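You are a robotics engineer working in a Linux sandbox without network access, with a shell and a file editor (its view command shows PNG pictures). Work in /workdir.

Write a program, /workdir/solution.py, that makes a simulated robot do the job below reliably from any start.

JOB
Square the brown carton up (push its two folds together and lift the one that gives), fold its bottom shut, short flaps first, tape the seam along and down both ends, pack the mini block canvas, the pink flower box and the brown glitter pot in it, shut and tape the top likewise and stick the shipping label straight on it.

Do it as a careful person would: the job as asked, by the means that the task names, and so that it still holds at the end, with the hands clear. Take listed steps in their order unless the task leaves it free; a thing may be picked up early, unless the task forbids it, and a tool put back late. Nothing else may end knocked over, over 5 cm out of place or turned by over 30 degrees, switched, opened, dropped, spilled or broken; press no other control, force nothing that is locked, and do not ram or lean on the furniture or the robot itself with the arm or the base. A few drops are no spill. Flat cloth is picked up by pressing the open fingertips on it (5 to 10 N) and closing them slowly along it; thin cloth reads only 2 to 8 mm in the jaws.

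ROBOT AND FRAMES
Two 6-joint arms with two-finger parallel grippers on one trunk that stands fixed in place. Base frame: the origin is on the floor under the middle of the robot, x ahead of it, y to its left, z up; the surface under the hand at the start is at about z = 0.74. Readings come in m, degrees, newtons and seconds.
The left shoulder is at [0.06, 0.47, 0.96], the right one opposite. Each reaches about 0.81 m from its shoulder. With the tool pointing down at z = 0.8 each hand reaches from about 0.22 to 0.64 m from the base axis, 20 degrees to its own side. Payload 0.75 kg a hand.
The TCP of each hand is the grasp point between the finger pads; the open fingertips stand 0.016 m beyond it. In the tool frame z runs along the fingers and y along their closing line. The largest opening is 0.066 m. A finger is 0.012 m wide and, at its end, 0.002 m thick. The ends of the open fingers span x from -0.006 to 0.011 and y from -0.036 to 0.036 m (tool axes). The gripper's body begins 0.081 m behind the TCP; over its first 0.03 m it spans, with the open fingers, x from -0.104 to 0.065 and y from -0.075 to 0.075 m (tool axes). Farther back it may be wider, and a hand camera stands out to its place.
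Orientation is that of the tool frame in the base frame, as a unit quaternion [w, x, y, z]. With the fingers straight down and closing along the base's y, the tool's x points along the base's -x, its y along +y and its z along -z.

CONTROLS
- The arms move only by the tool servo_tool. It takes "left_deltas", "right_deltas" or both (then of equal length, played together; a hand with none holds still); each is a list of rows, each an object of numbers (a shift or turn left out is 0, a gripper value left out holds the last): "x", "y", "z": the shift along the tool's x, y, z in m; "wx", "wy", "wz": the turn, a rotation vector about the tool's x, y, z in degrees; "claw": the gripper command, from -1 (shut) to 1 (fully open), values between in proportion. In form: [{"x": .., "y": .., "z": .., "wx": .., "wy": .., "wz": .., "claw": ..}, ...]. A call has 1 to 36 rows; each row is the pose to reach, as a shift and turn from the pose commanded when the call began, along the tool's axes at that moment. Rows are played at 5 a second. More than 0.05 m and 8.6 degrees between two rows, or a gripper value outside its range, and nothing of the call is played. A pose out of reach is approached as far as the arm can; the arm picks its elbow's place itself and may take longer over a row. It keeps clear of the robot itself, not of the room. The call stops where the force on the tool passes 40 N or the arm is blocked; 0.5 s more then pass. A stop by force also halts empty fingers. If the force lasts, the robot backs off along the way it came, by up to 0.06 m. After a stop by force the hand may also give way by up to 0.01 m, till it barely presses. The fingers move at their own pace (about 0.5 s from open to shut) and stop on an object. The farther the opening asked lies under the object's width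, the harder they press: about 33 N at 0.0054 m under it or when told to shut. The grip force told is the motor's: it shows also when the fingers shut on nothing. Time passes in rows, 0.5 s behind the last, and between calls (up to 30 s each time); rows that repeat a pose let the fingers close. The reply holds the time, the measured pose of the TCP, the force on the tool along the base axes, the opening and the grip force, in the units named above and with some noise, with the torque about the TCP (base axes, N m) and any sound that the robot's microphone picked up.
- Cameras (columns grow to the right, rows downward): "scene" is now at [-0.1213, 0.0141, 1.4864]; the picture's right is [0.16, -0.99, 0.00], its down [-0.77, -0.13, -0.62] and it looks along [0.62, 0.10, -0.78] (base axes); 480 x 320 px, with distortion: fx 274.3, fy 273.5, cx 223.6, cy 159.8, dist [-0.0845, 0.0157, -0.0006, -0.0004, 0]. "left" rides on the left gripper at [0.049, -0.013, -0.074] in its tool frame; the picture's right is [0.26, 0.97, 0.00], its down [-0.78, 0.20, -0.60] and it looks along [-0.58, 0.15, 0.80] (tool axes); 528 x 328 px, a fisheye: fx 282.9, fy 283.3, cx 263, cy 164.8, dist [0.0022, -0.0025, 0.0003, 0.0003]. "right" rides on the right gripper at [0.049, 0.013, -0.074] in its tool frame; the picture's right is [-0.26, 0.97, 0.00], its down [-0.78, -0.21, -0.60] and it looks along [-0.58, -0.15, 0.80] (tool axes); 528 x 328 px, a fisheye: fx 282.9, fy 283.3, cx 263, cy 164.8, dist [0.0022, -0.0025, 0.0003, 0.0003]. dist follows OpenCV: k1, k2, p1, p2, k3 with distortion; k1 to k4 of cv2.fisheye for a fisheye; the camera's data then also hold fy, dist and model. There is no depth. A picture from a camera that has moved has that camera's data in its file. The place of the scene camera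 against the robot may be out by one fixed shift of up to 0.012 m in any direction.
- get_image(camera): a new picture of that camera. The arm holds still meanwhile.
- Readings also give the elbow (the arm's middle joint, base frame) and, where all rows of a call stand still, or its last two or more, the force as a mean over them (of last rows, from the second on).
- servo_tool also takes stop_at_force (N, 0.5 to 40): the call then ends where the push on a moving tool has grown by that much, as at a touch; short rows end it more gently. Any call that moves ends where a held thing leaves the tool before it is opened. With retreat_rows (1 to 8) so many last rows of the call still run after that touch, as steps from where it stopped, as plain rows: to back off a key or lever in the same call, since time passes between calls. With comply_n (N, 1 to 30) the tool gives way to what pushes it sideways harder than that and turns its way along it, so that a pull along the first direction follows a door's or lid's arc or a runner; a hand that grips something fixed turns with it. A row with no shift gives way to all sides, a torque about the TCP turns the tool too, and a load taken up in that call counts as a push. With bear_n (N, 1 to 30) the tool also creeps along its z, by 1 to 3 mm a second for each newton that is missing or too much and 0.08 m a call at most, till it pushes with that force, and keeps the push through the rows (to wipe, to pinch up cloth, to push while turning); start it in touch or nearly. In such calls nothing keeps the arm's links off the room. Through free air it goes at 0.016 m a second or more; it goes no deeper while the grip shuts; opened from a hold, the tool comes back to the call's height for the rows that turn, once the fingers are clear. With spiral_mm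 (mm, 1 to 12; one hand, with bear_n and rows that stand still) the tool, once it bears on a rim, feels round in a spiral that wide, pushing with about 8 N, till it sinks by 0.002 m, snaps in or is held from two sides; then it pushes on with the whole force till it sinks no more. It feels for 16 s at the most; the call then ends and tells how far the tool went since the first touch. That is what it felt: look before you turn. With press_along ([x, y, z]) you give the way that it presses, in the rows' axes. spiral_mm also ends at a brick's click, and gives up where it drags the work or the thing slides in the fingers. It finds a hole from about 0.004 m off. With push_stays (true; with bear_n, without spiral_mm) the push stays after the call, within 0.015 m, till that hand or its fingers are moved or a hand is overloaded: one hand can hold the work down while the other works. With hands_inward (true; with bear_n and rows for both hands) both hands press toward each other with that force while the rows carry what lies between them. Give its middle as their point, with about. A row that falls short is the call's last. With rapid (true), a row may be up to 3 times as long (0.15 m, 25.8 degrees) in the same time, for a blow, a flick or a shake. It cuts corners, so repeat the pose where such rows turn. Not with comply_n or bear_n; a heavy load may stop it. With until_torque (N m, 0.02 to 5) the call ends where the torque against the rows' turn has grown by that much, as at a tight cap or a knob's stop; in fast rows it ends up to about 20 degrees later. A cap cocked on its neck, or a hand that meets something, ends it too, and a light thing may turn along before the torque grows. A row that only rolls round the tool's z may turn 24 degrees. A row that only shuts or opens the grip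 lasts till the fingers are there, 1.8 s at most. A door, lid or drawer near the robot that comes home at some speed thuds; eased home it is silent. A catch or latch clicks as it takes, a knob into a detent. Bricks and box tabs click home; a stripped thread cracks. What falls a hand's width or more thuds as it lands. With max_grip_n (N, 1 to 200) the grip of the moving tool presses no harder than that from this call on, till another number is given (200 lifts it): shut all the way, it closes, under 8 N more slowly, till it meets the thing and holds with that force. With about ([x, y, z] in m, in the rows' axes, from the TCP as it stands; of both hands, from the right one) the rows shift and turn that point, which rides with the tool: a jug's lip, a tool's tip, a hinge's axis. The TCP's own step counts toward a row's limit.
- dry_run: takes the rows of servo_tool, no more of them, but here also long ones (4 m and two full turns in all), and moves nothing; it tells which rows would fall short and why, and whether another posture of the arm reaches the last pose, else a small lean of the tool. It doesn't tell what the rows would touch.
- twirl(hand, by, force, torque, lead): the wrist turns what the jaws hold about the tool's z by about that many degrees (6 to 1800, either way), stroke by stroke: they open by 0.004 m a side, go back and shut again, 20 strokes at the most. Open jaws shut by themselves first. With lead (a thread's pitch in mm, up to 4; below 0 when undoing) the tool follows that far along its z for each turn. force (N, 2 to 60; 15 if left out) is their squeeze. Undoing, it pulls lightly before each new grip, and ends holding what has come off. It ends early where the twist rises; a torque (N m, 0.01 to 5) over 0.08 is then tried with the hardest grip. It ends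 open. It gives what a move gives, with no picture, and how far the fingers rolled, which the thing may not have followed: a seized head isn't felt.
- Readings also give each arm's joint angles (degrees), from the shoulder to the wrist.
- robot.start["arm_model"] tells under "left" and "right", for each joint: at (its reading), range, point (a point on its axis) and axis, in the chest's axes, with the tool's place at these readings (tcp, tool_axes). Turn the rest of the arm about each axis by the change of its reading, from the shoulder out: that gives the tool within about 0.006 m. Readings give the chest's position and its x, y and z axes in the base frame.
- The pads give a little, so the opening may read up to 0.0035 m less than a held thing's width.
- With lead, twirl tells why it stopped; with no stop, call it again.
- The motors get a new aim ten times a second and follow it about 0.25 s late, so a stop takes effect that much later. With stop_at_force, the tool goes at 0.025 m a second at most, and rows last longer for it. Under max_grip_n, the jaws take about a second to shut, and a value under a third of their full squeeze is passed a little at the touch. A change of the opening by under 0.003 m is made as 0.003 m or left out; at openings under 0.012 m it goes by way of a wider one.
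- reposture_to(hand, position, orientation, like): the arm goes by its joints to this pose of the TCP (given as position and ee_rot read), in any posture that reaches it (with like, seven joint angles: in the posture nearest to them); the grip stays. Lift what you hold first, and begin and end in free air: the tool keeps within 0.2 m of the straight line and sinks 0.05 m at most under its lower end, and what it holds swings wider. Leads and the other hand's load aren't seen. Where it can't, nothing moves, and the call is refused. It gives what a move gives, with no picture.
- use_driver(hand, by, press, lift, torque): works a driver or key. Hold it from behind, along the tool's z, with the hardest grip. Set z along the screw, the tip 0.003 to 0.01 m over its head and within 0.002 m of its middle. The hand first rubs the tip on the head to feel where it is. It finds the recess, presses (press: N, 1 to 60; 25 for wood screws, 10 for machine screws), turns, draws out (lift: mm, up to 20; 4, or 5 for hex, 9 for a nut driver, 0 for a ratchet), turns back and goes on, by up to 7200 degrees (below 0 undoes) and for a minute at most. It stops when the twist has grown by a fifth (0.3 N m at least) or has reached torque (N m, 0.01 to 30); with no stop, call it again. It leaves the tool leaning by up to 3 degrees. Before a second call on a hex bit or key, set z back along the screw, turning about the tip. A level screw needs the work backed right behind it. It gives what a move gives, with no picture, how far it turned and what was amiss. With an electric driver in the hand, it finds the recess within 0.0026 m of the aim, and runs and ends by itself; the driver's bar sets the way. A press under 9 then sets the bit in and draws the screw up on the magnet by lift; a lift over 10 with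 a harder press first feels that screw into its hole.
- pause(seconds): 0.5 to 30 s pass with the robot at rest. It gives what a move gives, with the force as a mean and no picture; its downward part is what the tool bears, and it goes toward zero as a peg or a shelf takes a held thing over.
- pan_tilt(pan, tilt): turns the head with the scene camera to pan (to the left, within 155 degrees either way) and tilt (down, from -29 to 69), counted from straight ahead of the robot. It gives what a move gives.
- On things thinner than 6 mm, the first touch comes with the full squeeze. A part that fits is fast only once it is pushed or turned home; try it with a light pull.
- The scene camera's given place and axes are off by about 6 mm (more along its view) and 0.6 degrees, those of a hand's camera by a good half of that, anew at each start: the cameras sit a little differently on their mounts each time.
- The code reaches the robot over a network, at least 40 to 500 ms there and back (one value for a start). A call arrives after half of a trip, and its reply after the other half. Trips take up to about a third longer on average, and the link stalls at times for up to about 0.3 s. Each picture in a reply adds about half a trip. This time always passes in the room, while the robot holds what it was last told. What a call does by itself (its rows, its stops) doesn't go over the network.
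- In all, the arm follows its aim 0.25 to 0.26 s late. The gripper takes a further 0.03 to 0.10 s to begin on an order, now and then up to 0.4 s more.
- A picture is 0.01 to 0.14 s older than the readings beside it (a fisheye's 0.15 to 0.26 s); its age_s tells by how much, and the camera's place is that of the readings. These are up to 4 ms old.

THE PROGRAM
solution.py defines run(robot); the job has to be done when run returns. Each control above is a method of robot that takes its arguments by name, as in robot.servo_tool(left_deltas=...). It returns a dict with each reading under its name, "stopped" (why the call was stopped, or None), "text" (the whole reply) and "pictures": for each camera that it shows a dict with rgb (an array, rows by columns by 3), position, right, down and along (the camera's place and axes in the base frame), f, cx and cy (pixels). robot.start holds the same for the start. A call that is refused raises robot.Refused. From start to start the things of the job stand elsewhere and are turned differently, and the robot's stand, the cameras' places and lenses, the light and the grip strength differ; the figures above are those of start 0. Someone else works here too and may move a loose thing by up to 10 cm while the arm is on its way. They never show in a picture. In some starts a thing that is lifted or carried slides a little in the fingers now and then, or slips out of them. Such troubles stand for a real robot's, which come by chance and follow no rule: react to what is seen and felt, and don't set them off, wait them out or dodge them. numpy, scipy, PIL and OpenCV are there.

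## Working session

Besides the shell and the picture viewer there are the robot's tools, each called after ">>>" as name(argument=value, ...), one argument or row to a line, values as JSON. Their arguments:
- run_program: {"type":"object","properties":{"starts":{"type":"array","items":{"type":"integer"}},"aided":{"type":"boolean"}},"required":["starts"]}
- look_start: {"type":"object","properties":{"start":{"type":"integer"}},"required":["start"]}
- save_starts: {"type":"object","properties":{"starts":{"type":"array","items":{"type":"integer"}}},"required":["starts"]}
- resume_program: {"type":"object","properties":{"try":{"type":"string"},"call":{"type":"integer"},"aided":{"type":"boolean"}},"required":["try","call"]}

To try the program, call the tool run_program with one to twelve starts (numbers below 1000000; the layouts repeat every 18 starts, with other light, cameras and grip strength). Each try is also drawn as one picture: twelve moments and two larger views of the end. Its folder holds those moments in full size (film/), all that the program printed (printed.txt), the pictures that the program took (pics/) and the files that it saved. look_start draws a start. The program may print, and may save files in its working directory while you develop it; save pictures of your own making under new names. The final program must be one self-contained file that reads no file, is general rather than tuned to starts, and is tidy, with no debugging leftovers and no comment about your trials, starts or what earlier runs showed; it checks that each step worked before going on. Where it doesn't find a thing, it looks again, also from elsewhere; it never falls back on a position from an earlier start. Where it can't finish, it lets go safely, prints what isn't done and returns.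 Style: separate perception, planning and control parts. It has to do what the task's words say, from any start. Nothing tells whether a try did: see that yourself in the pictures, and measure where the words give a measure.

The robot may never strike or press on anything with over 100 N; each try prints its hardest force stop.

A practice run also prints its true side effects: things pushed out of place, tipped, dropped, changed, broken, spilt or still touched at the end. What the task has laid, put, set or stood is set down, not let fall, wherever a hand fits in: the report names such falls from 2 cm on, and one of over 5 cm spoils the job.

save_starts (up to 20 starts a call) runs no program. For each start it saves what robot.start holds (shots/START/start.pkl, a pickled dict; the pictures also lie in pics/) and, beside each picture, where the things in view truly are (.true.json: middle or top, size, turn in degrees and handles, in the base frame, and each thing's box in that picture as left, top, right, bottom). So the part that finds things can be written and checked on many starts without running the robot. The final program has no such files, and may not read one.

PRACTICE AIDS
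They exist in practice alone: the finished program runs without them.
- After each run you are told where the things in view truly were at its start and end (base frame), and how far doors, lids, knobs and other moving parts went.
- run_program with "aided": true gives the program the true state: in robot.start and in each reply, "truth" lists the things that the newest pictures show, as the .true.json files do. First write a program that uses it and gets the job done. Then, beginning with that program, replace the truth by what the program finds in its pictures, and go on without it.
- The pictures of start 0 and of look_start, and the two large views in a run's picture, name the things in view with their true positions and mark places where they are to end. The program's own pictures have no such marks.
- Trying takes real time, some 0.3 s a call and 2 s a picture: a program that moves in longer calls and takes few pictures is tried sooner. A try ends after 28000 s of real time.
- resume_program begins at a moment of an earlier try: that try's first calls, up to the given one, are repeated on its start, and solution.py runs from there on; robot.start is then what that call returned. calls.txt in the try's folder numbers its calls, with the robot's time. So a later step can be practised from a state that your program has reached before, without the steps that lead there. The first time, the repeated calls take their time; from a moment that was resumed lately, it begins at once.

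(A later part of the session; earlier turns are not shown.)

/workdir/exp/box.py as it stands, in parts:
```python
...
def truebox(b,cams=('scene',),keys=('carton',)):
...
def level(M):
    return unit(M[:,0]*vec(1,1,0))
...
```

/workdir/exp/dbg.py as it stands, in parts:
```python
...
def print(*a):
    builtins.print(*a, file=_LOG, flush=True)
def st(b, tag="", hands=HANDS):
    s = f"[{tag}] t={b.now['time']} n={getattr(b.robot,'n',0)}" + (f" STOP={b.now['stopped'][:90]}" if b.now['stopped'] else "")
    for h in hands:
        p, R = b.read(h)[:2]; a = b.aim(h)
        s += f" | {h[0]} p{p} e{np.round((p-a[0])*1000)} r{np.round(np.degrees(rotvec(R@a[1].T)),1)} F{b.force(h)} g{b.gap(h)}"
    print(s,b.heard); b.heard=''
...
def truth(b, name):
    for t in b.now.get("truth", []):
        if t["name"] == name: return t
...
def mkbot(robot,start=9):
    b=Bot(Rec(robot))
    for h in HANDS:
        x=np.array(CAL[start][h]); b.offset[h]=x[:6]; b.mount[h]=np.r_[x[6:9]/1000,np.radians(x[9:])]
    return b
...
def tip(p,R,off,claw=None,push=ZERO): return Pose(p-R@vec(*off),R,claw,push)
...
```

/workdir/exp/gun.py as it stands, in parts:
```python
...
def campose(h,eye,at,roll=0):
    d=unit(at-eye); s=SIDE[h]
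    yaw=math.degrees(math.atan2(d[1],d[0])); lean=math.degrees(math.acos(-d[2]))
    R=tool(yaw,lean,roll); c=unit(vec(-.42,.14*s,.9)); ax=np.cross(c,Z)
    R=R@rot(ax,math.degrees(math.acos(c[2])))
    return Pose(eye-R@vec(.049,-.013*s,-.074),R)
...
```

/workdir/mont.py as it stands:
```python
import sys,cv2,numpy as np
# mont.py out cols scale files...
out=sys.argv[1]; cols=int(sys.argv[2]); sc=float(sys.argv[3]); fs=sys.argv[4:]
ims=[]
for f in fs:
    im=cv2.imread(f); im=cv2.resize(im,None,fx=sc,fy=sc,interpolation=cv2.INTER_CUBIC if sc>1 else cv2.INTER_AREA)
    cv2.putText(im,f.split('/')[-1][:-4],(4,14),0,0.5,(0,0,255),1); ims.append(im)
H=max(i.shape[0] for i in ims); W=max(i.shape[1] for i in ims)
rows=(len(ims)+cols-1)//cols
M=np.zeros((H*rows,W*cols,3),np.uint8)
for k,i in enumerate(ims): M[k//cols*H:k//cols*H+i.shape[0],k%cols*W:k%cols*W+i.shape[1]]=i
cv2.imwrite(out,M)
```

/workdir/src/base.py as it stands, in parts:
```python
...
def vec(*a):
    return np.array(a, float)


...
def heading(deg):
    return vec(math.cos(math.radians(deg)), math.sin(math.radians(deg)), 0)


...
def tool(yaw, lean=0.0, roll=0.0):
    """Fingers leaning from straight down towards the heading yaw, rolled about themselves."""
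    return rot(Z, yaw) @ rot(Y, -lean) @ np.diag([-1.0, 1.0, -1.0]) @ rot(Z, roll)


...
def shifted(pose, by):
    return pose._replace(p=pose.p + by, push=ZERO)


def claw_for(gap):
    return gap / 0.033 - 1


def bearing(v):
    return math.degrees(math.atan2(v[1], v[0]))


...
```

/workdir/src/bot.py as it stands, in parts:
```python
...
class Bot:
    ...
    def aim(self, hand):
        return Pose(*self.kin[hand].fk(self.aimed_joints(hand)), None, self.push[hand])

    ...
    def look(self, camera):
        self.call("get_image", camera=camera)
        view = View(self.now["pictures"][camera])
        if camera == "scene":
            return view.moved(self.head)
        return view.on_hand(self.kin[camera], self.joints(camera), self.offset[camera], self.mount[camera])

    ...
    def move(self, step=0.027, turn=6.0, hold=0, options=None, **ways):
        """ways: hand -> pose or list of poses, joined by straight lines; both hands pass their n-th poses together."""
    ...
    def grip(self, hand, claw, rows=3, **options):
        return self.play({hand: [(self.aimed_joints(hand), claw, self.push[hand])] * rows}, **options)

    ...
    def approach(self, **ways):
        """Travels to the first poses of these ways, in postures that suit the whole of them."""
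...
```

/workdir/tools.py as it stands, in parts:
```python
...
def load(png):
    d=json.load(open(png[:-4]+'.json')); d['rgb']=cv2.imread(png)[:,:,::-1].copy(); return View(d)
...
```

```bash
cd /workdir; cat exp/pack.py exp/tape.py exp/e29.py exp/e32.py exp/e33.py exp/e34.py; cat t.sh show.sh sim.py tools.py
```

```text
ITEM={'mini block canvas':(.056,.035),'pink flower box':(.052,.034),'brown glitter pot':(.052,.04)}
def trueitem(b,name,cam):
    if fake(b): return b.items[name]
    for c in (cam,'scene'):
        b.look(c); t=truth(b,name)
        if t: print('    ',name,t['centre'],t['yaw'],t['tilt']); return np.array(t['centre']),t['yaw']+90
def best(b,h,ways):
    m=[b.posture(h,w)[1]-pen for w,pen in ways]; return ways[int(np.argmax(np.minimum(m,[15-p for _,p in ways])))][0]
def pick(b,h,name,yaw,lean,c):
    w,H=ITEM[name]; R=tool(yaw,lean); p=vec(c[0],c[1],.74+H-.004)
    b.approach(**{h:[Pose(p+Z*(.11 if h=='left' else .22),R,1),Pose(p,R)]}); b.move(**{h:Pose(p+Z*.035,R,1)},hold=1); st(b,'above',[h])
    b.move(**{h:Pose(p,R,1)},step=.01,hold=1); b.grip(h,-1,7,max_grip_n=8); st(b,'grip',[h])
    b.move(**{h:Pose(p+Z*.04,R)},step=.012); st(b,'up',[h]); trueitem(b,name,h)
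    return p[2]
def relay(b,name,spot,syaw):
    c,yaw=trueitem(b,name,'scene')
    if 'pot' in name: yaw=-40
    yaw=-50+wrap(yaw+50,180); lean=15 if np.linalg.norm(c[:2]-[.06,.47])<.55 else 25
    z=pick(b,'left',name,yaw,lean,c); R=tool(syaw,lean); p=vec(*spot[:2],z)
    b.move(left=[shifted(b.aim('left'),Z*.03),Pose(p+Z*.07,R)]); b.move(left=Pose(p,R),step=.01,hold=2); b.grip('left',1,3); b.move(left=Pose(p+Z*.1,R)); park(b,'left')
    if fake(b): b.items[name]=(p,syaw)
def stow(b,name,tilt,base,lean=12):
    c,yaw=trueitem(b,name,'scene'); w,H=ITEM[name]
    if 'pot' in name: yaw=23
    o,M=truebox(b); a=level(M); f=np.cross(a,Z); o=vec(o[0],o[1],0)
    pick(b,'right',name,23+wrap(yaw-23,180),lean,c)
    R=rot(a,tilt)@tool(bearing(a),lean); t=math.radians(abs(tilt))
    z=base+(H-.004)*math.cos(t)+w/2*math.sin(t)
    rail=-R[:,2]*.0875; p=o-f*(rail@f)-a*.004+Z*z
    b.move(right=Pose(b.aim('right').p*vec(1,1,0)+Z*.99,b.aim('right').R)); b.move(right=Pose(p*vec(1,1,0)+Z*.99,R),hold=1); truebox(b)
    b.move(right=Pose(p*vec(1,1,0)+Z*.88,R),step=.015,hold=1); st(b,'rim',['right']); truebox(b)
    b.move(right=Pose(p+Z*.02,R),step=.01,hold=1); st(b,'in',['right']); truebox(b)
    b.move(right=Pose(p,R),step=.005,hold=2); st(b,'down',['right'])
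    b.grip('right',1,4); b.move(right=Pose(p*vec(1,1,0)+Z*.99,R),step=.015); trueitem(b,name,'right'); truebox(b)
def tape(b,up=-1):
    holdgun(b)
    def box(cams=('scene',)):
        nonlocal a,o,gz,f
        c,M=truebox(b,cams); a=level(M); o=c+up*M[:,2]*.059; gz=np.cross(Z,a); f=-gz
    a=o=gz=f=None; box(); F=(-tool(0,34).T@GRIP,tool(0,34).T)
    P=lambda s,z,t,Fa=0,Fz=0: rollpose(F,o+a*s+Z*z,a,t,gz,a*Fa+Z*Fz)
    def where():
        cc,Gt=F; Q=b.read('right'); r=Q.p+Q.R@(cc+Gt@ROLLER)-o; G=Q.R@Gt
        return vec(r@a,r@gz,r[2]),math.degrees(math.atan2(-G[2,0],-G[:,0]@a))
    def go(tag,*w,step=.006,look=False):
        nonlocal F
        b.move(right=[P(*x) for x in w],step=step,turn=4,hold=2); h=b.heard; st(b,tag,['right'])
        if look: F=gunframe(b)
        r,t=where(); print('      roller',np.round(r*1000),round(t,1),'cmd',np.round(w[-1],3)); return h
    b.approach(right=[P(-.16,0,74),P(-.15,-.05,76),P(-.1255,.022,70),P(.09,.012,50),P(.1255,-.01,28)]); F=gunframe(b)
    go('front',(-.15,-.05,76),step=.015,look=True)
    go('touch',(-.1255,-.05,76),(-.1255,-.05,76,4)); go('touch',(-.1255,-.05,76,5)); go('touch',(-.1255,-.05,76,6))
    T=68
    go('up',(-.1255,-.02,76,6,2),(-.1255,-.005,74,5,3),(-.1255,.022,72,0,3),(-.108,.022,T,1),(-.106,.012,T,1,-7),(-.05,.012,T,2,-7))
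    L=lambda s,n,z,F=0,hd=bearing(a)-35: tip(o+a*s+f*n+Z*z,tool(hd+180,60),(.0065,0,.014),-1,-Z*F)
    box(); b.move(left=shifted(b.aim('left'),Z*.03),step=.01); box()
    b.move(left=[L(.065,.062,.03)])
    go('along',(.02,.012,60,2,-7),(.085,.012,50,2,-6),look=True)
    b.move(left=[L(.065,.062,0),L(.065,.062,0,10)],step=.008,hold=2); st(b,'held')
    go('along',(.108,.012,45,2,-5))
    go('edge',(.112,.013,45,2,-1),(.138,.010,40,1),(.135,-.008,30))
    for Fa in (3,4,5,6,7,8):
        if 'rip' in go('wall',(.1255,-.008,28,-Fa,0)): break
    box()
    for z in (-.018,-.028,-.038,-.048,-.055):
        h=go('down',(.1255,z,28,-Fa,-1))
        if 'snap' in h: break
    else:
        for t in (34,40,46,52,58):
            if 'snap' in go('tilt',(.1255,z,t,-Fa)): break
    go('out',(.15,z,45),(.17,.04,70),step=.012,look=True)
    b.move(right=[P(.05,.1,70),P(-.12,.06,65)])
    b.move(left=shifted(b.aim('left'),Z*.025+a*.02),step=.01)
def tape(b):
    holdgun(b)
    def box(cams=('scene',)):
        nonlocal a,o,gz,f
        c,M=truebox(b,cams); a=level(M); o=c-M[:,2]*.059; gz=np.cross(Z,a); f=-gz
    a=o=gz=f=None; box(); F=(-tool(0,34).T@GRIP,tool(0,34).T)
    P=lambda s,z,t,Fa=0,Fz=0: rollpose(F,o+a*s+Z*z,a,t,gz,a*Fa+Z*Fz)
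    def where():
        cc,Gt=F; Q=b.read('right'); r=Q.p+Q.R@(cc+Gt@ROLLER)-o; G=Q.R@Gt
        return vec(r@a,r@gz,r[2]),math.degrees(math.atan2(-G[2,0],-G[:,0]@a))
    def go(tag,*w,step=.006,look=False):
        nonlocal F
        b.move(right=[P(*x) for x in w],step=step,turn=4,hold=2); h=b.heard; st(b,tag,['right'])
        if look: F=gunframe(b)
        r,t=where(); print('      roller',np.round(r*1000),round(t,1),'cmd',np.round(w[-1],3)); return h
    b.approach(right=[P(-.16,0,74),P(-.15,-.05,76),P(-.1255,.022,70),P(.09,.012,50),P(.1255,-.01,28)]); F=gunframe(b)
    go('front',(-.15,-.05,76),step=.015,look=True)
    go('touch',(-.1255,-.05,76),(-.1255,-.05,76,4)); go('touch',(-.1255,-.05,76,5)); go('touch',(-.1255,-.05,76,6))
    T=68
    go('up',(-.1255,-.02,76,6,2),(-.1255,-.005,74,5,3),(-.1255,.022,72,0,3),(-.108,.022,T,1),(-.106,.012,T,1,-7),(-.05,.012,T,2,-7)); box()
    L=lambda s,n,z,F=0,hd=bearing(a)-35: tip(o+a*s+f*n+Z*z,tool(hd+180,60),(.0065,0,.014),-1,-Z*F)
    b.move(left=shifted(b.aim('left'),Z*.03),step=.01); box()
    b.move(left=[L(.065,.062,.03)])
    go('along',(.02,.012,60,2,-7),(.085,.012,50,2,-6),look=True); box()
    b.move(left=[L(.065,.062,0),L(.065,.062,0,10)],step=.008,hold=2); st(b,'held'); box()
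    go('along',(.108,.012,45,2,-5)); box()
    go('edge',(.112,.013,45,2,-1),(.138,.010,40,1),(.135,-.008,30)); box()
    for Fa in (3,4,5,6,7,8):
        if 'rip' in go('wall',(.1255,-.008,28,-Fa,0)): break
    box()
    for z in (-.018,-.028,-.038,-.048,-.055):
        h=go('down',(.1255,z,28,-Fa,-1)); box()
        if 'snap' in h: break
    else:
        for t in (34,40,46,52,58):
            if 'snap' in go('tilt',(.1255,z,t,-Fa)): break
    go('out',(.15,z,45),(.17,.04,70),step=.012,look=True); box()
    b.move(right=[P(.05,.1,70),P(-.12,.06,65)]); box()
    b.move(left=shifted(b.aim('left'),Z*.025+a*.02),step=.01)
    b.move(left=tip(o+a*.2+Z*.0,tool(bearing(a)+180,70),(0,0,0),1)); box(); b.look('left')
def run(robot):
    b=mkbot(robot); robot=b.robot
    b.call('pan_tilt',pan=-10,tilt=48)
    square(b,vec(.41,.02,0),-Y,vec(.40,-.075,0),-Y)
    turn1(b,vec(.39,-.20,0),heading(113))
    shorts(b,125,(.5,))
    pinch(b)
    longs(b)
    press(b)
    takegun(b)
    tape(b)
def run(robot):
    b=mkbot(robot); robot=b.robot
    b.expect=(vec(.404,-.194,.797),np.column_stack([heading(113),np.cross(Z,heading(113)),Z]))
    b.items={'mini block canvas':(vec(.35,.1,.757),3),'pink flower box':(vec(.408,.21,.757),-69),'brown glitter pot':(vec(.517,.065,.76),0)}
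    park(b,'left','right')
    for name,tilt,base in (('mini block canvas',24,.752),('pink flower box',-14,.752),('brown glitter pot',-5,.786)):
        relay(b,name,vec(.335,.015,0),15)
        stow(b,name,tilt,base); park(b,'right')
    truebox(b)
def run(robot):
    b=mkbot(robot); robot=b.robot
    b.expect=(vec(.40,-.197,.797),np.column_stack([heading(113),np.cross(Z,heading(113)),Z]))
    takegun(b)
    press(b,TOP=.856)
    tape(b,1)
    b.move(left=shifted(b.aim('left'),vec(-.02,.06,.05))); park(b,'left')
    putgun(b); park(b,'right'); truebox(b)
def lab(b,*cams):
    for c in cams:
        b.look(c); t=truth(b,'shipping label'); print('    ',c,t and {k:v for k,v in t.items() if k not in('name','box')})
def run(robot):
    b=mkbot(robot); robot=b.robot
    b.expect=(vec(.396,-.193,.797),np.column_stack([heading(112),np.cross(Z,heading(112)),Z]))
    c,M=truebox(b); a=level(M); o=vec(c[0],c[1],.856)
    b.approach(left=[campose('left',o+a*.26+Z*.06,o+a*.11-Z*.04)],right=[campose('right',o-a*.24+Z*.08,o-a*.11-Z*.04)]); b.look('left'); b.look('right'); park(b,'right')
    e=vec(.488,.176,.815); R=tool(0,75,90)
    P=lambda d,g,z=0: tip(e+X*d+Z*z,R,(.002,0,.014),claw_for(g))
    b.approach(left=[P(-.04,.025,.05),P(.015,.025)]); b.move(left=P(-.02,.025),hold=1); st(b,'before',['left']); lab(b,'left')
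    b.move(left=P(.016,.025),step=.008,hold=2); st(b,'in',['left']); lab(b,'left')
    b.grip('left',-1,4,max_grip_n=200); st(b,'shut',['left']); lab(b,'left')
    for d,z in ((0,.005),(-.03,.01),(-.09,.02),(-.11,.1)):
        b.move(left=P(d,0,z),step=.008,hold=1); st(b,d,['left']); lab(b,'left')
    lab(b,'scene')
#!/bin/bash
cd /workdir; ./build.sh exp/dbg.py exp/gun.py exp/box.py "$@"
#!/bin/bash
# show.sh [cols] [scale] [skip]: log of the last run, montage of its pictures into v/a.png
cd /workdir; R=$(ls -d runs/* | sort -t/ -k2 -n | tail -1); echo $R; cut -c1-260 $R/log.txt | sed "s/ res 0.00[0-9]*//; s/\[\]//"; tail -4 $R/printed.txt | cut -c1-200
rm -f v/a.png; python3 mont.py v/a.png ${1:-3} ${2:-1} $(ls $R/pics/*.png | tail -n +${3:-4})
"""kinematic stand-in for the robot: checks reach and row limits of a program"""
from tools import *
import runpy,os
class Fake:
    class Refused(Exception): pass
    def __init__(s,start):
        s.start=start; s.now=dict(start); s.K={h:Kin(h) for h in HANDS}; s.pose={}; s.q={}; s.t=0
        for h in HANDS:
            s.q[h]=np.array(start[h+'_joint angles'])[[0,1,3,4,5,6]]; s.q[h]=s.q[h]-s.sag(h); s.pose[h]=s.K[h].fk(s.q[h])
    def sag(s,h): return vec(0,.156,.12,.6,.45,0)*s.K[h].weight(s.q[h])
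    def out(s):
        for h in HANDS:
            q=s.q[h]+s.sag(h); p,R=s.K[h].fk(q); r=Rot.from_matrix(R).as_quat()
            s.now.update({h+'_position':list(p),h+'_ee_rot':[r[3],*r[:3]],h+'_joint angles':[q[0],q[1],0,*q[2:]],h+'_ft_force':[0,0,0],h+'_ft_torque':[0,0,0],'time':round(s.t,1)})
        return dict(s.now)
    def servo_tool(s,**k):
        for h in HANDS:
            rows=k.get(h+'_deltas')
            if not rows: continue
            p0,R0=s.pose[h]
            for r in rows:
                p=p0+R0@vec(*[r.get(a,0) for a in 'xyz']); R=R0@from_rotvec(np.radians([r.get(a,0) for a in('wx','wy','wz')]))
                assert np.linalg.norm(p-s.pose[h][0])<.05 and np.degrees(np.linalg.norm(rotvec(R@s.pose[h][1].T)))<8.6,'row too long'
                q=s.q[h].copy()
                for it in range(12):
                    pp,RR=s.K[h].fk(q); J=s.K[h].jacobian(q); e=np.r_[p-pp,rotvec(R@RR.T)]
                    q+=np.degrees(J.T@np.linalg.solve(J@J.T+np.eye(6)*.002,e))
                m=s.K[h].margin(q)
                if np.abs(q-s.q[h]).max()>25 or m<0:
                    s.warn=getattr(s,'warn',0)+1
                    if s.warn<4: print('WARN',h,p.round(3),q.round(),s.q[h].round(),round(m))
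                s.q[h]=q; s.pose[h]=(p,R)
            n=len(rows)
        s.t+=n*.2+.7
        return s.out()
    def reposture_to(s,hand,position,orientation,like):
        s.q[hand]=np.array(like)[[0,1,3,4,5,6]]; s.pose[hand]=s.K[hand].fk(s.q[hand]); s.t+=3; return s.out()
    def get_image(s,camera): return {'text':'','pictures':pickle.load(open('/workdir/shots/9/start.pkl','rb'))['pictures'],'truth':s.start.get('truth') or rec('/workdir/runs/024_start9')[-1][2]['truth']}
    def pause(s,**k): return s.out()
    def pan_tilt(s,**k): return s.out()
if __name__=='__main__':
    a=sys.argv[1] if len(sys.argv)>1 else '9'
    if a.isdigit(): start=pickle.load(open(f'shots/{a}/start.pkl','rb'))
    else:
        start={}
        for n,k,o in [r for r in rec(a) if r[0]!='note'][:int(sys.argv[2])+1 if len(sys.argv)>2 else None]: start.update({a:v for a,v in o.items() if a!='truth' or v})
    os.makedirs('/tmp/f',exist_ok=True); os.chdir('/tmp/f'); f=Fake(start)
    runpy.run_path('/workdir/solution.py')['run'](f); print('ok',round(f.t),'s')
import sys,json,glob,pickle; sys.path.insert(0,'/workdir/src')
from base import *
np.set_printoptions(precision=4, suppress=True, linewidth=200)
def load(png):
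    d=json.load(open(png[:-4]+'.json')); d['rgb']=cv2.imread(png)[:,:,::-1].copy(); return View(d)
def ortho(v,z,c,size,res=0.0005,yaw=0,grid=0.02):
    n=(np.array(size)/res).astype(int)
    a,b=np.meshgrid((np.arange(n[0])-n[0]/2)*res,-(np.arange(n[1])-n[1]/2)*res)
    P=np.array([c[0],c[1],z])+a[...,None]*heading(yaw)+b[...,None]*heading(yaw+90)
    uv=v.project(P).astype(np.float32)
    im=cv2.remap(v.rgb[:,:,::-1],uv[...,0],uv[...,1],cv2.INTER_CUBIC)
    if grid:
        for i in range(-30,31):
            for j in range(-30,31):
                x=int(n[0]/2+i*grid/res); y=int(n[1]/2+j*grid/res)
                cv2.circle(im,(x,y),3 if i==j==0 else (2 if i%5==0 or j%5==0 else 1),(255,0,0),-1)
    return im
def last(k=-1): return sorted(glob.glob('/workdir/runs/*'),key=lambda s:(int(s.split('/')[-1].split('_')[0]),s))[k]
def rec(run):
    out=[]
    with open(run+'/rec.pkl','rb') as f:
        while True:
            try: out.append(pickle.load(f))
            except EOFError: return out
```

```bash
cd /workdir; cat runs/069_start9/log.txt | cut -c1-330; ls runs/069_start9/pics | tail -12; tail -5 runs/069_start9/calls.txt; cat build.sh; python3 - <<'E'
import json
d=json.load(open('/workdir/shots/9/pics/000_scene.true.json'))
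for t in (d if isinstance(d,list) else d.get('things',d)):
    print(t)
E
```

```text
    box [ 0.396 -0.193  0.797] a [-0.376  0.927 -0.002] u [-0.001  0.002  1.   ] res 0.0011  btf=90 bw=91 ftf=90 ltf=94 lw=89 []
[before] t=679.0 n=9 | l p[0.453 0.176 0.818] e[-2.  2. -0.] r[0.2 0.4 0.7] F[-3.8  5.1  5.7] g0.0249 
     left {'centre': [0.545, 0.176, 0.815], 'size': [0.076, 0.114, 0.0], 'yaw': -90.0, 'tilt': 0, 'foot_top_z': [0.814, 0.816]}
[in] t=681.4 n=11 | l p[0.488 0.179 0.819] e[-3.  5. -0.] r[0.2 0.5 0.8] F[-5.2  5.1  6.5] g0.0249 
     left {'centre': [0.545, 0.176, 0.815], 'size': [0.076, 0.114, 0.0], 'yaw': -90.0, 'tilt': 0, 'foot_top_z': [0.814, 0.816]}
[shut] t=683.3 n=13 | l p[0.489 0.178 0.825] e[-1.  4.  6.] r[ 0.3 -0.8  1. ] F[-10.1   9.   13. ] g0.0008 
     left {'centre': [0.545, 0.176, 0.818], 'size': [0.076, 0.114, 0.0], 'yaw': -90.0, 'tilt': 0, 'foot_top_z': [0.815, 0.821]}
[0] t=685.1 n=15 | l p[0.472 0.176 0.827] e[-2.  2.  3.] r[ 0.1 -0.1  0.5] F[ 4.6 -5.4 -7.8] g0.0 
     left {'centre': [0.526, 0.173, 0.827], 'size': [0.076, 0.114, 0.0], 'yaw': -91.0, 'tilt': 22, 'foot_top_z': [0.813, 0.84]}
[-0.03] t=687.1 n=17 | l p[0.441 0.176 0.83 ] e[-4.  2.  1.] r[0.1 0.3 0.5] F[ 4.5 -6.9 -9.2] g0.0 
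     left {'centre': [0.497, 0.172, 0.821], 'size': [0.076, 0.114, 0.0], 'yaw': -91.0, 'tilt': 3, 'foot_top_z': [0.815, 0.828]}
[-0.09] t=689.8 n=19 | l p[0.382 0.175 0.839] e[-2.  1.  1.] r[0.1 0.4 0.5] F[ 3.4 -7.2 -8.3] g0.0 
     left {'centre': [0.431, 0.171, 0.811], 'size': [0.076, 0.114, 0.0], 'yaw': -91.0, 'tilt': 31, 'foot_top_z': [0.785, 0.837]}
[-0.11] t=693.2 n=21 | l p[0.363 0.176 0.92 ] e[-2.  2.  1.] r[-0.   0.5  0.8] F[ 2.9 -8.5 -6.9] g0.0 
     left {'centre': [0.412, 0.172, 0.893], 'size': [0.076, 0.114, 0.0], 'yaw': -90.0, 'tilt': 31, 'foot_top_z': [0.866, 0.919]}
     scene {'centre': [0.412, 0.172, 0.893], 'size': [0.076, 0.114, 0.0], 'yaw': -90.0, 'tilt': 31, 'foot_top_z': [0.866, 0.919]}
428_left.json
428_left.png
430_left.json
430_left.png
432_left.json
432_left.png
434_left.json
434_left.png
436_left.json
436_left.png
437_scene.json
437_scene.png
377 689.8 s servo_tool
378 690.0 s get_image
379 693.2 s servo_tool
380 693.4 s get_image
381 693.6 s get_image
#!/bin/bash
# build.sh file... : base + bot + given files -> solution.py
cd /workdir; cat src/base.py > solution.py; for f in src/bot.py "$@"; do printf '\n\n' >> solution.py; cat $f >> solution.py; done; python3 -m py_compile solution.py
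{'name': 'brown carton', 'centre': [0.435, -0.09, 0.742], 'size': [0.22, 0.111, 0.004], 'yaw': -90.0, 'tilt': 0, 'foot_top_z': [0.74, 0.743]}
{'name': 'mini block canvas', 'centre': [0.35, 0.1, 0.757], 'size': [0.056, 0.08, 0.035], 'yaw': -87.0, 'tilt': 0, 'foot_top_z': [0.74, 0.775], 'box': [222, 186, 242, 213]}
{'name': 'brown carton inside', 'top': [0.385, -0.09, 0.823], 'size': [0.208, 0.148], 'yaw': -90.0}
{'name': 'pink flower box', 'centre': [0.408, 0.21, 0.757], 'size': [0.052, 0.09, 0.034], 'yaw': -159.0, 'tilt': 0, 'foot_top_z': [0.74, 0.774], 'box': [189, 169, 217, 190]}
{'name': 'brown glitter pot', 'centre': [0.517, 0.065, 0.76], 'size': [0.052, 0.052, 0.04], 'yaw': 143.0, 'tilt': 0, 'foot_top_z': [0.74, 0.78], 'box': [242, 152, 257, 169]}
{'name': 'shipping label', 'centre': [0.545, 0.175, 0.815], 'size': [0.076, 0.114, 0.0], 'yaw': -90.0, 'tilt': 0, 'foot_top_z': [0.814, 0.816], 'box': [207, 130, 233, 154]}
{'name': 'label feeder', 'centre': [0.571, 0.175, 0.777], 'size': [0.12, 0.118, 0.075], 'yaw': -90.0, 'tilt': 0, 'foot_top_z': [0.74, 0.815], 'box': [203, 126, 241, 162]}
{'name': 'brown carton left bottom flap', 'centre': [0.343, -0.06, 0.748], 'handles': [[0.31, -0.085, 0.749]], 'moves': 'turns', 'axis': [0.0, -1.0, 0.03], 'pivot': [0.383, -0.06, 0.748], 'now': 0.0, 'shut_open': [90.0, 0.0], 'box': [256, 195, 306, 225]}
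{'name': 'brown carton back bottom flap', 'centre': [0.339, -0.25, 0.751], 'handles': [[0.307, -0.285, 0.751]], 'moves': 'turns', 'axis': [0.0, -1.0, 0.0], 'pivot': [0.379, -0.25, 0.751], 'now': 0.0, 'shut_open': [90.0, 0.0], 'box': [307, 202, 380, 237]}
{'name': 'brown carton front bottom flap', 'centre': [0.339, -0.09, 0.742], 'handles': [[0.306, -0.054, 0.742]], 'moves': 'turns', 'axis': [0.0, 1.0, 0.0], 'pivot': [0.379, -0.09, 0.742], 'now': 0.0, 'shut_open': [90.0, 0.0], 'box': [255, 204, 325, 230]}
{'name': 'brown carton left wall', 'centre': [0.435, -0.06, 0.748], 'moves': 'turns', 'axis': [-1.0, 0.0, 0.0], 'pivot': [0.435, -0.14, 0.749], 'now': 2.0, 'shut_open': [90.0, 0.0], 'box': [257, 171, 306, 202]}
{'name': 'brown carton back wall', 'centre': [0.435, -0.25, 0.751], 'moves': 'turns', 'axis': [-1.0, 0.0, 0.0], 'pivot': [0.435, -0.36, 0.749], 'now': 178.0, 'shut_open': [90.0, 0.0], 'box': [305, 175, 377, 214]}
{'name': 'brown carton left top flap', 'centre': [0.527, -0.06, 0.748], 'handles': [[0.56, -0.06, 0.748]], 'moves': 'turns', 'axis': [0.0, 1.0, -0.03], 'pivot': [0.487, -0.06, 0.748], 'now': 0.0, 'shut_open': [90.0, 0.0], 'box': [261, 155, 305, 177]}
{'name': 'brown carton front top flap', 'centre': [0.531, -0.09, 0.742], 'handles': [[0.564, -0.09, 0.742]], 'moves': 'turns', 'axis': [0.0, -1.0, 0.0], 'pivot': [0.491, -0.09, 0.742], 'now': 0.0, 'shut_open': [90.0, 0.0]}
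{'name': 'brown carton back top flap', 'centre': [0.531, -0.25, 0.751], 'handles': [[0.564, -0.25, 0.751]], 'moves': 'turns', 'axis': [0.0, 1.0, 0.0], 'pivot': [0.491, -0.25, 0.751], 'now': 0.0, 'shut_open': [90.0, 0.0], 'box': [306, 159, 370, 185]}
```

```bash
cd /workdir; python3 mont.py v/a.png 3 1.2 runs/069_start9/pics/{428,430,432,434,436}_left.png runs/069_start9/pics/437_scene.png; ls start0/pics runs/069_start9; tail -30 runs/069_start9/printed.txt | cut -c1-400
```

```text
runs/069_start9:
calls.txt
film
film.png
log.txt
pics
printed.txt
rec.pkl
solution.py

start0/pics:
000_left.json
000_left.png
000_right.json
000_right.png
000_scene.json
000_scene.png
```

View /workdir/v/a.png

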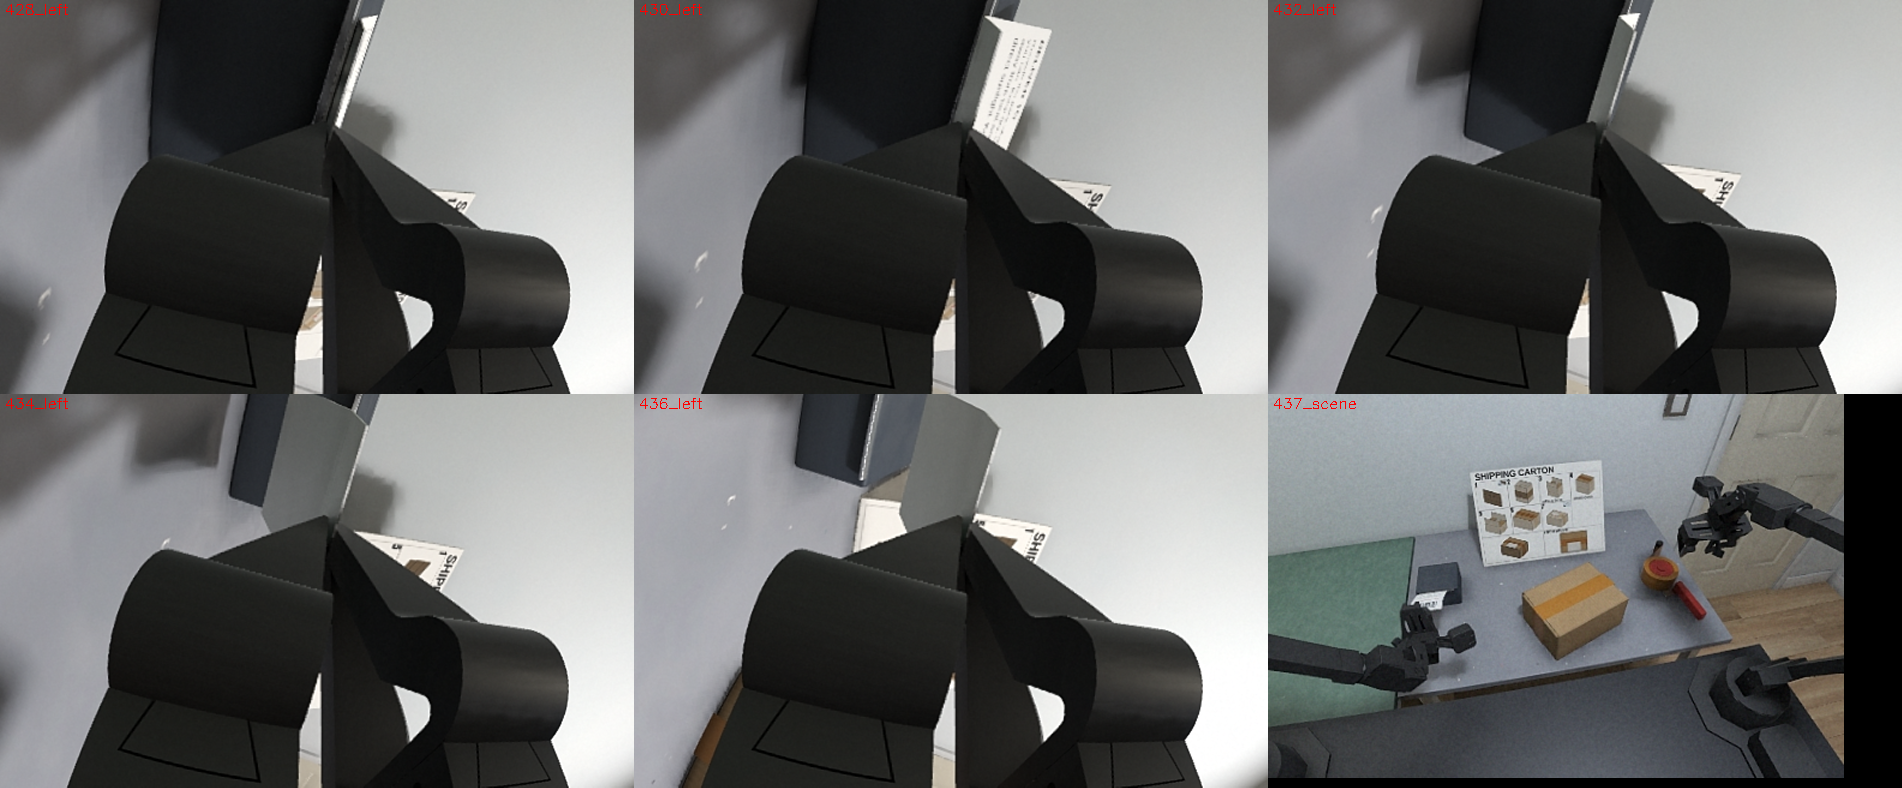

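```bash
cd /workdir; ls v | head -80; grep -il leaf v/* 2>/dev/null | head; cat > exp/e35.py <<'E'
def lab(b,*cams):
    for c in cams:
        b.look(c); t=truth(b,'shipping label'); print('    ',c,t and {k:v for k,v in t.items() if k not in('name','box','size')})
def run(robot):
    b=mkbot(robot); robot=b.robot
    b.expect=(vec(.396,-.193,.797),np.column_stack([heading(112),np.cross(Z,heading(112)),Z]))
    c,M=truebox(b); a=level(M); o=vec(c[0],c[1],.856); f=np.cross(a,Z); hd=bearing(a)
    L=lambda s,z,pitch,g=0: tip(o+a*s+Z*z,tool(hd+180,90-pitch,90),(.002,0,.014),claw_for(g))
    b.move(left=shifted(b.aim('left'),Z*.06))
    b.approach(left=[L(.06,.10,20),L(.045,.01,25),L(.12,.02,25)],right=[campose('right',o-a*.13-f*.13+Z*.12,o+a*.02+Z*.02)]); st(b,'over'); lab(b,'right','scene')
    for s,z,p in ((.035,.07,20),(.035,.055,20),(.040,.04,20),(.044,.025,22),(.046,.012,25),(.046,.005,25)):
        b.move(left=L(s,z,p),step=.008,hold=1); st(b,z,['left']); lab(b,'right')
    b.grip('left',claw_for(.012),3); lab(b,'right')
    b.move(left=L(.075,.008,25,.012),step=.008,hold=1); lab(b,'right')
    b.move(left=L(.12,.06,25,.012),step=.012,hold=1); lab(b,'right','scene')
E
./t.sh exp/e35.py; python3 sim.py runs/069_start9
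```

```text
a.png
all0.png
all1.png
b.png
bot_old.py
gunviews.pkl
lay.png
s0.png
ok 19 s
```

>>> resume_program(
  try="069_start9",
  call=381,
  aided=true,
)

```text
start 9: the program ran to its end; ended at 716 s after 24 calls; force stops 0; side effects: none; picture: runs/070_start9/film.png
truly, at the start (base frame, m): brown carton middle [0.435, -0.09, 0.742], turned -90.0 degrees; mini block canvas middle [0.35, 0.1, 0.757], turned -87.0 degrees; brown carton inside top [0.385, -0.09, 0.823], turned -90.0 degrees; pink flower box middle [0.408, 0.21, 0.757], turned -159.0 degrees; brown glitter pot middle [0.517, 0.065, 0.76], turned 143.0 degrees; shipping label middle [0.545, 0.175, 0.815], turned -90.0 degrees; label feeder middle [0.571, 0.175, 0.777], turned -90.0 degrees; brown carton left bottom flap middle [0.343, -0.06, 0.748], turned to 0.0 degrees (shut 90.0, open 0.0); brown carton back bottom flap middle [0.339, -0.25, 0.751], turned to 0.0 degrees (shut 90.0, open 0.0); brown carton front bottom flap middle [0.339, -0.09, 0.742], turned to 0.0 degrees (shut 90.0, open 0.0); brown carton left wall middle [0.435, -0.06, 0.748], turned to 2.0 degrees (shut 90.0, open 0.0); brown carton back wall middle [0.435, -0.25, 0.751], turned to 178.0 degrees (shut 90.0, open 0.0); brown carton left top flap middle [0.527, -0.06, 0.748], turned to 0.0 degrees (shut 90.0, open 0.0); brown carton front top flap middle [0.531, -0.09, 0.742], turned to 0.0 degrees (shut 90.0, open 0.0); brown carton back top flap middle [0.531, -0.25, 0.751], turned to 0.0 degrees (shut 90.0, open 0.0)
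truly, at the end (base frame, m): brown carton middle [0.461, -0.134, 0.797], turned -67.0 degrees; shipping label middle [0.38, -0.166, 0.855], turned -157.0 degrees; brown carton left top flap middle [0.358, -0.101, 0.847], turned to 93.6 degrees (shut 90.0, open 0.0); brown carton left wall middle [0.342, -0.064, 0.797], turned to 89.1 degrees (shut 90.0, open 0.0); brown carton right top flap middle [0.413, -0.233, 0.846], turned to 94.2 degrees (shut 90.0, open 0.0); brown carton front top flap middle [0.423, -0.15, 0.853], turned to 90.5 degrees (shut 90.0, open 0.0); brown carton back top flap middle [0.348, -0.184, 0.853], turned to 90.5 degrees (shut 90.0, open 0.0); brown carton right wall middle [0.429, -0.27, 0.797], turned to 89.1 degrees (shut 90.0, open 0.0); brown carton back wall middle [0.311, -0.2, 0.797], turned to 90.9 degrees (shut 90.0, open 0.0); brown carton right bottom flap middle [0.413, -0.233, 0.745], turned to 89.7 degrees (shut 90.0, open 0.0); red tape gun middle [0.468, -0.517, 0.769], turned 7.0 degrees; label feeder middle [0.571, 0.176, 0.777], turned -90.0 degrees; carton leaflet middle [0.759, -0.17, 0.873], turned -90.0 degrees
truly, parts that move: brown carton left bottom flap turns from 90 (shut) to 0 (open) degrees: 0 at the start, 0 to 0 on the way, 0 at the end; brown carton back bottom flap turns from 90 (shut) to 0 (open) degrees: 0 at the start, 0 to 0 on the way, 0 at the end; brown carton front bottom flap turns from 90 (shut) to 0 (open) degrees: 0 at the start, 0 to 0 on the way, 0 at the end; brown carton left wall turns from 90 (shut) to 0 (open) degrees: 2 at the start, 2 to 89.2 on the way, 89.1 at the end; brown carton back wall turns from 90 (shut) to 0 (open) degrees: 178 at the start, 90.8 to 178 on the way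, 90.9 at the end; brown carton left top flap turns from 90 (shut) to 0 (open) degrees: 0 at the start, 0 to 93.8 on the way, 93.6 at the end; brown carton front top flap turns from 90 (shut) to 0 (open) degrees: 0 at the start, 0 to 90.5 on the way, 90.5 at the end; brown carton back top flap turns from 90 (shut) to 0 (open) degrees: 0 at the start, 0 to 90.5 on the way, 90.5 at the end
```

```bash
cd /workdir; cut -c1-250 runs/070_start9/log.txt; python3 mont.py v/a.png 4 0.9 $(ls runs/070_start9/pics/*.png | tail -12)
```

```text
    box [ 0.396 -0.193  0.797] a [-0.374  0.928  0.   ] u [0.001 0.    1.   ] res 0.0012  btf=90 bw=91 ftf=90 ltf=94 lw=89 rtf=94 rw=89 []
[over] t=699.5 n=3 | l p[ 0.368 -0.126  0.958] e[ 1. -0. -3.] r[0.2 0.1 0.1] F[-3.9  9.8  2.4] g0.0 | r p[ 0.353 -0.284  0.945] e[ 0. -2. -2.] r[-0.4  0.2 -0.8] F[-1.3 -2.   2.8] g0.0657 
     right {'centre': [0.385, -0.172, 0.927], 'yaw': -158.0, 'tilt': 35, 'foot_top_z': [0.897, 0.957]}
     scene {'centre': [0.385, -0.172, 0.927], 'yaw': -158.0, 'tilt': 35, 'foot_top_z': [0.897, 0.957]}
[0.07] t=701.9 n=6 | l p[ 0.373 -0.149  0.926] e[-3. -0. -4.] r[ 0.7 -0.3 -0.1] F[-3.1 10.6  4.9] g0.0 
     right {'centre': [0.39, -0.195, 0.895], 'yaw': -158.0, 'tilt': 36, 'foot_top_z': [0.865, 0.925]}
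[0.055] t=703.5 n=8 | l p[ 0.374 -0.151  0.912] e[-3. -2. -3.] r[ 0.3 -0.5 -0.3] F[0.7 1.2 3.9] g0.0 
     right {'centre': [0.39, -0.198, 0.883], 'yaw': -159.0, 'tilt': 33, 'foot_top_z': [0.854, 0.911]}
[0.04] t=705.1 n=10 | l p[ 0.372 -0.147  0.898] e[-2. -2. -3.] r[ 0.5 -0.3 -0.2] F[ 1.6 -2.6  4.4] g0.0 
     right {'centre': [0.389, -0.197, 0.876], 'yaw': -159.0, 'tilt': 24, 'foot_top_z': [0.854, 0.897]}
[0.025] t=706.6 n=12 | l p[ 0.371 -0.142  0.882] e[-2. -1. -4.] r[ 0.3 -0.3 -0.6] F[-0.3 -0.3  2.8] g0.0 
     right {'centre': [0.389, -0.195, 0.868], 'yaw': -159.0, 'tilt': 13, 'foot_top_z': [0.854, 0.881]}
[0.012] t=708.2 n=14 | l p[ 0.372 -0.141  0.872] e[-1. -1. -2.] r[ 0.3 -0.3 -0.3] F[-3.3 10.   5.7] g0.0 
     right {'centre': [0.39, -0.193, 0.863], 'yaw': -159.0, 'tilt': 1, 'foot_top_z': [0.854, 0.871]}
[0.005] t=709.5 n=16 | l p[ 0.372 -0.141  0.872] e[-1. -2.  5.] r[-0.1 -0.4 -0. ] F[-1.7  9.6  8.7] g0.0 
     right {'centre': [0.391, -0.194, 0.862], 'yaw': -158.0, 'tilt': 1, 'foot_top_z': [0.854, 0.871]}
     right {'centre': [0.39, -0.193, 0.858], 'yaw': -158.0, 'tilt': 0, 'foot_top_z': [0.854, 0.862]}
     right {'centre': [0.38, -0.166, 0.858], 'yaw': -157.0, 'tilt': 3, 'foot_top_z': [0.854, 0.862]}
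     right {'centre': [0.38, -0.166, 0.855], 'yaw': -157.0, 'tilt': 0, 'foot_top_z': [0.854, 0.855]}
     scene {'centre': [0.38, -0.166, 0.855], 'yaw': -157.0, 'tilt': 0, 'foot_top_z': [0.854, 0.855]}
```

View /workdir/v/a.png

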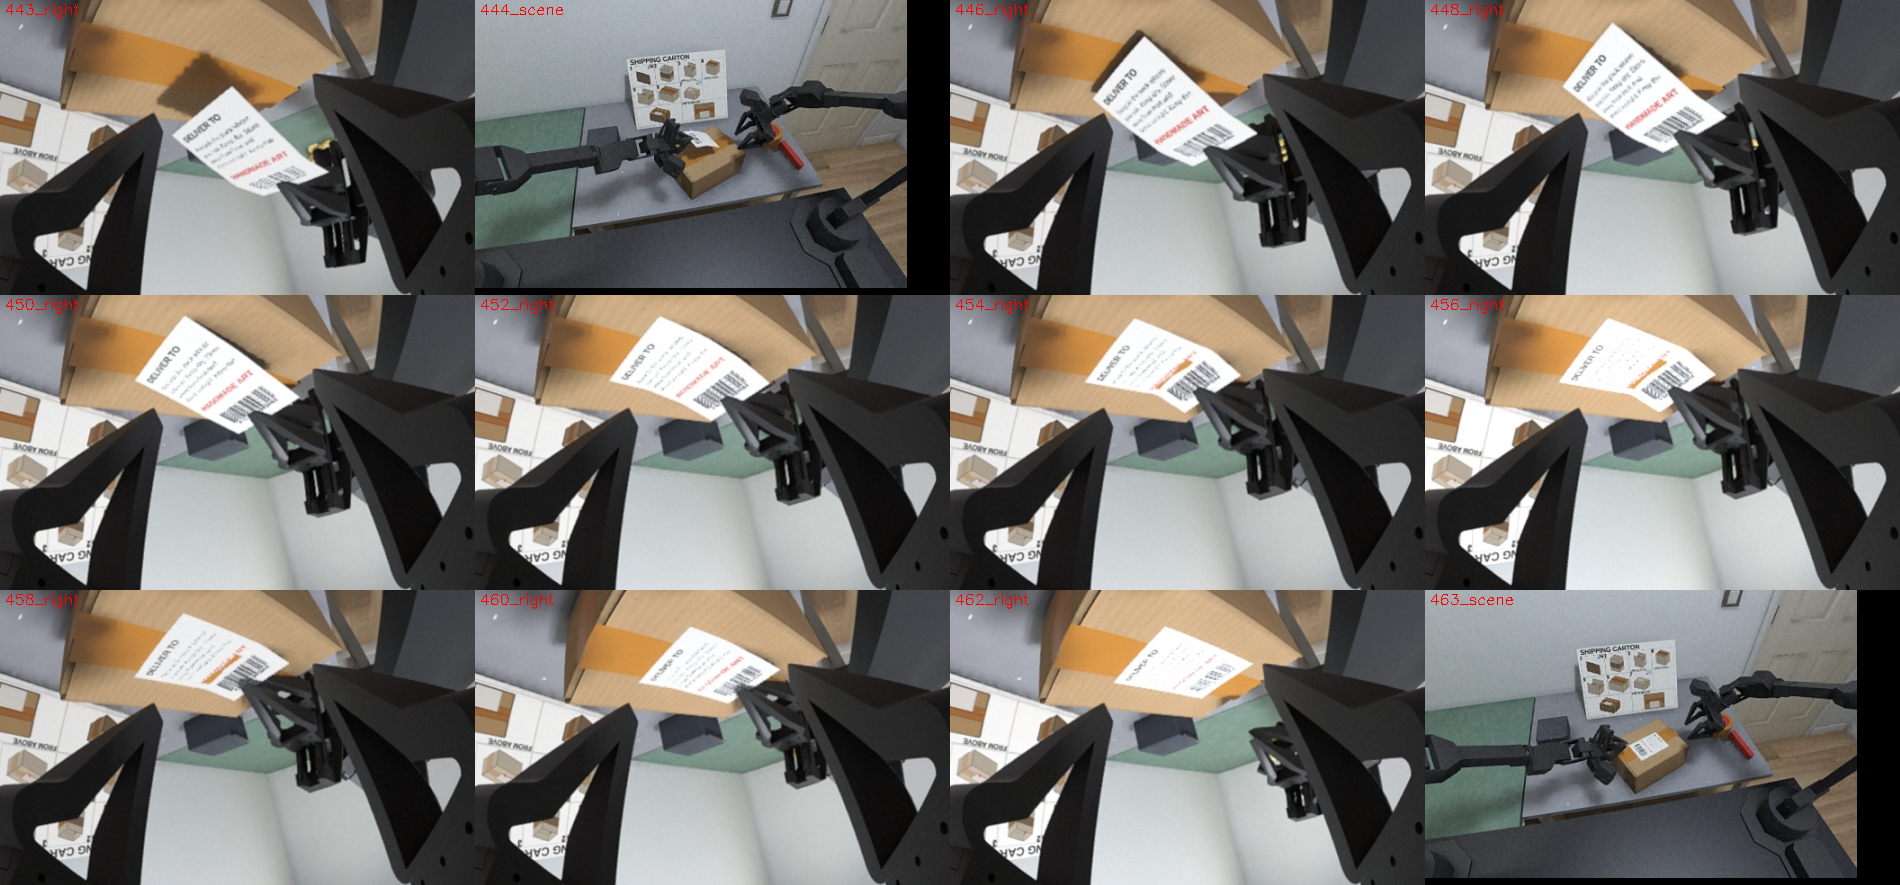

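```bash
cd /workdir
cat lay.py; python3 - <<'E'
import json
for s in range(18):
    T={}
    for c in ('scene','left','right'):
        for t in json.load(open(f'/workdir/shots/{s}/pics/000_{c}.true.json')): T[t['name']]=t
    o=f'{s:2d}'
    for n in ('brown carton','mini block canvas','pink flower box','brown glitter pot','shipping label','red tape gun','carton leaflet'):
        t=T.get(n); o+=' | '+(f"{t['centre'][0]:.2f},{t['centre'][1]:5.2f},{t['yaw']:4.0f}" if t else ' '*15)
    print(o)
E
```

```text
from tools import *
S=900; ims=[]
for s in range(18):
    T={}
    for f in glob.glob(f'shots/{s}/pics/*.true.json'):
        for t in json.load(open(f))['things']: T[t['name']]=t
    if 'brown carton' not in T:
        t=T['brown carton inside']; T['brown carton']=dict(centre=list((np.array(t['top'])+.05*heading(t['yaw']+90)).round(3)),yaw=t['yaw'])
    im=np.full((230,420,3),255,np.uint8)
    def px(p): return (int(150-p[1]*380),int(310-p[0]*380))
    def rect(c,yaw,a,b,col):
        P=[np.array([c[0],c[1],0])+heading(yaw)*a*i/2+heading(yaw+90)*b*j/2 for i,j in((1,1),(1,-1),(-1,-1),(-1,1))]
        cv2.polylines(im,[np.array([px(p) for p in P])],True,col,1)
    for x in np.arange(.2,.81,.1): cv2.line(im,px((x,.4)),px((x,-.7)),(230,230,230))
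    for y in np.arange(-.7,.41,.1): cv2.line(im,px((.2,y)),px((.8,y)),(230,230,230) if abs(y)>.01 else (150,150,150))
    for n,t in T.items():
        if n=='brown carton':
            rect(np.array(t['centre'])+heading(t['yaw'])*.08,t['yaw'],.38,.271,(30,90,160))
        elif 'carton' in n and 'leaflet' not in n: continue
        else: rect(t['centre'],t['yaw'],t['size'][0],t['size'][1],(0,0,0) if 'gun' not in n else (0,0,255))
    cv2.circle(im,px((.40,-.18)),3,(0,160,0),-1)
    cv2.putText(im,str(s),(3,14),0,.5,(0,0,0)); ims.append(im)
    c=T['brown carton']; s>9 and print(s,c['centre'][:2],c['yaw'],'|',' '.join(f"{n.split()[-1]}{t['centre'][:2]}{t['yaw']:.0f}" for n,t in T.items() if ('carton' not in n or 'leaflet' in n)))
cv2.imwrite('v/lay.png',np.vstack([np.hstack(ims[i*4:i*4+4]+[ims[0]*0]*(4-len(ims[i*4:i*4+4]))) for i in range(5)]))Traceback (most recent call last):
  File "<stdin>", line 5, in <module>
TypeError: string indices must be integers, not 'str'
```

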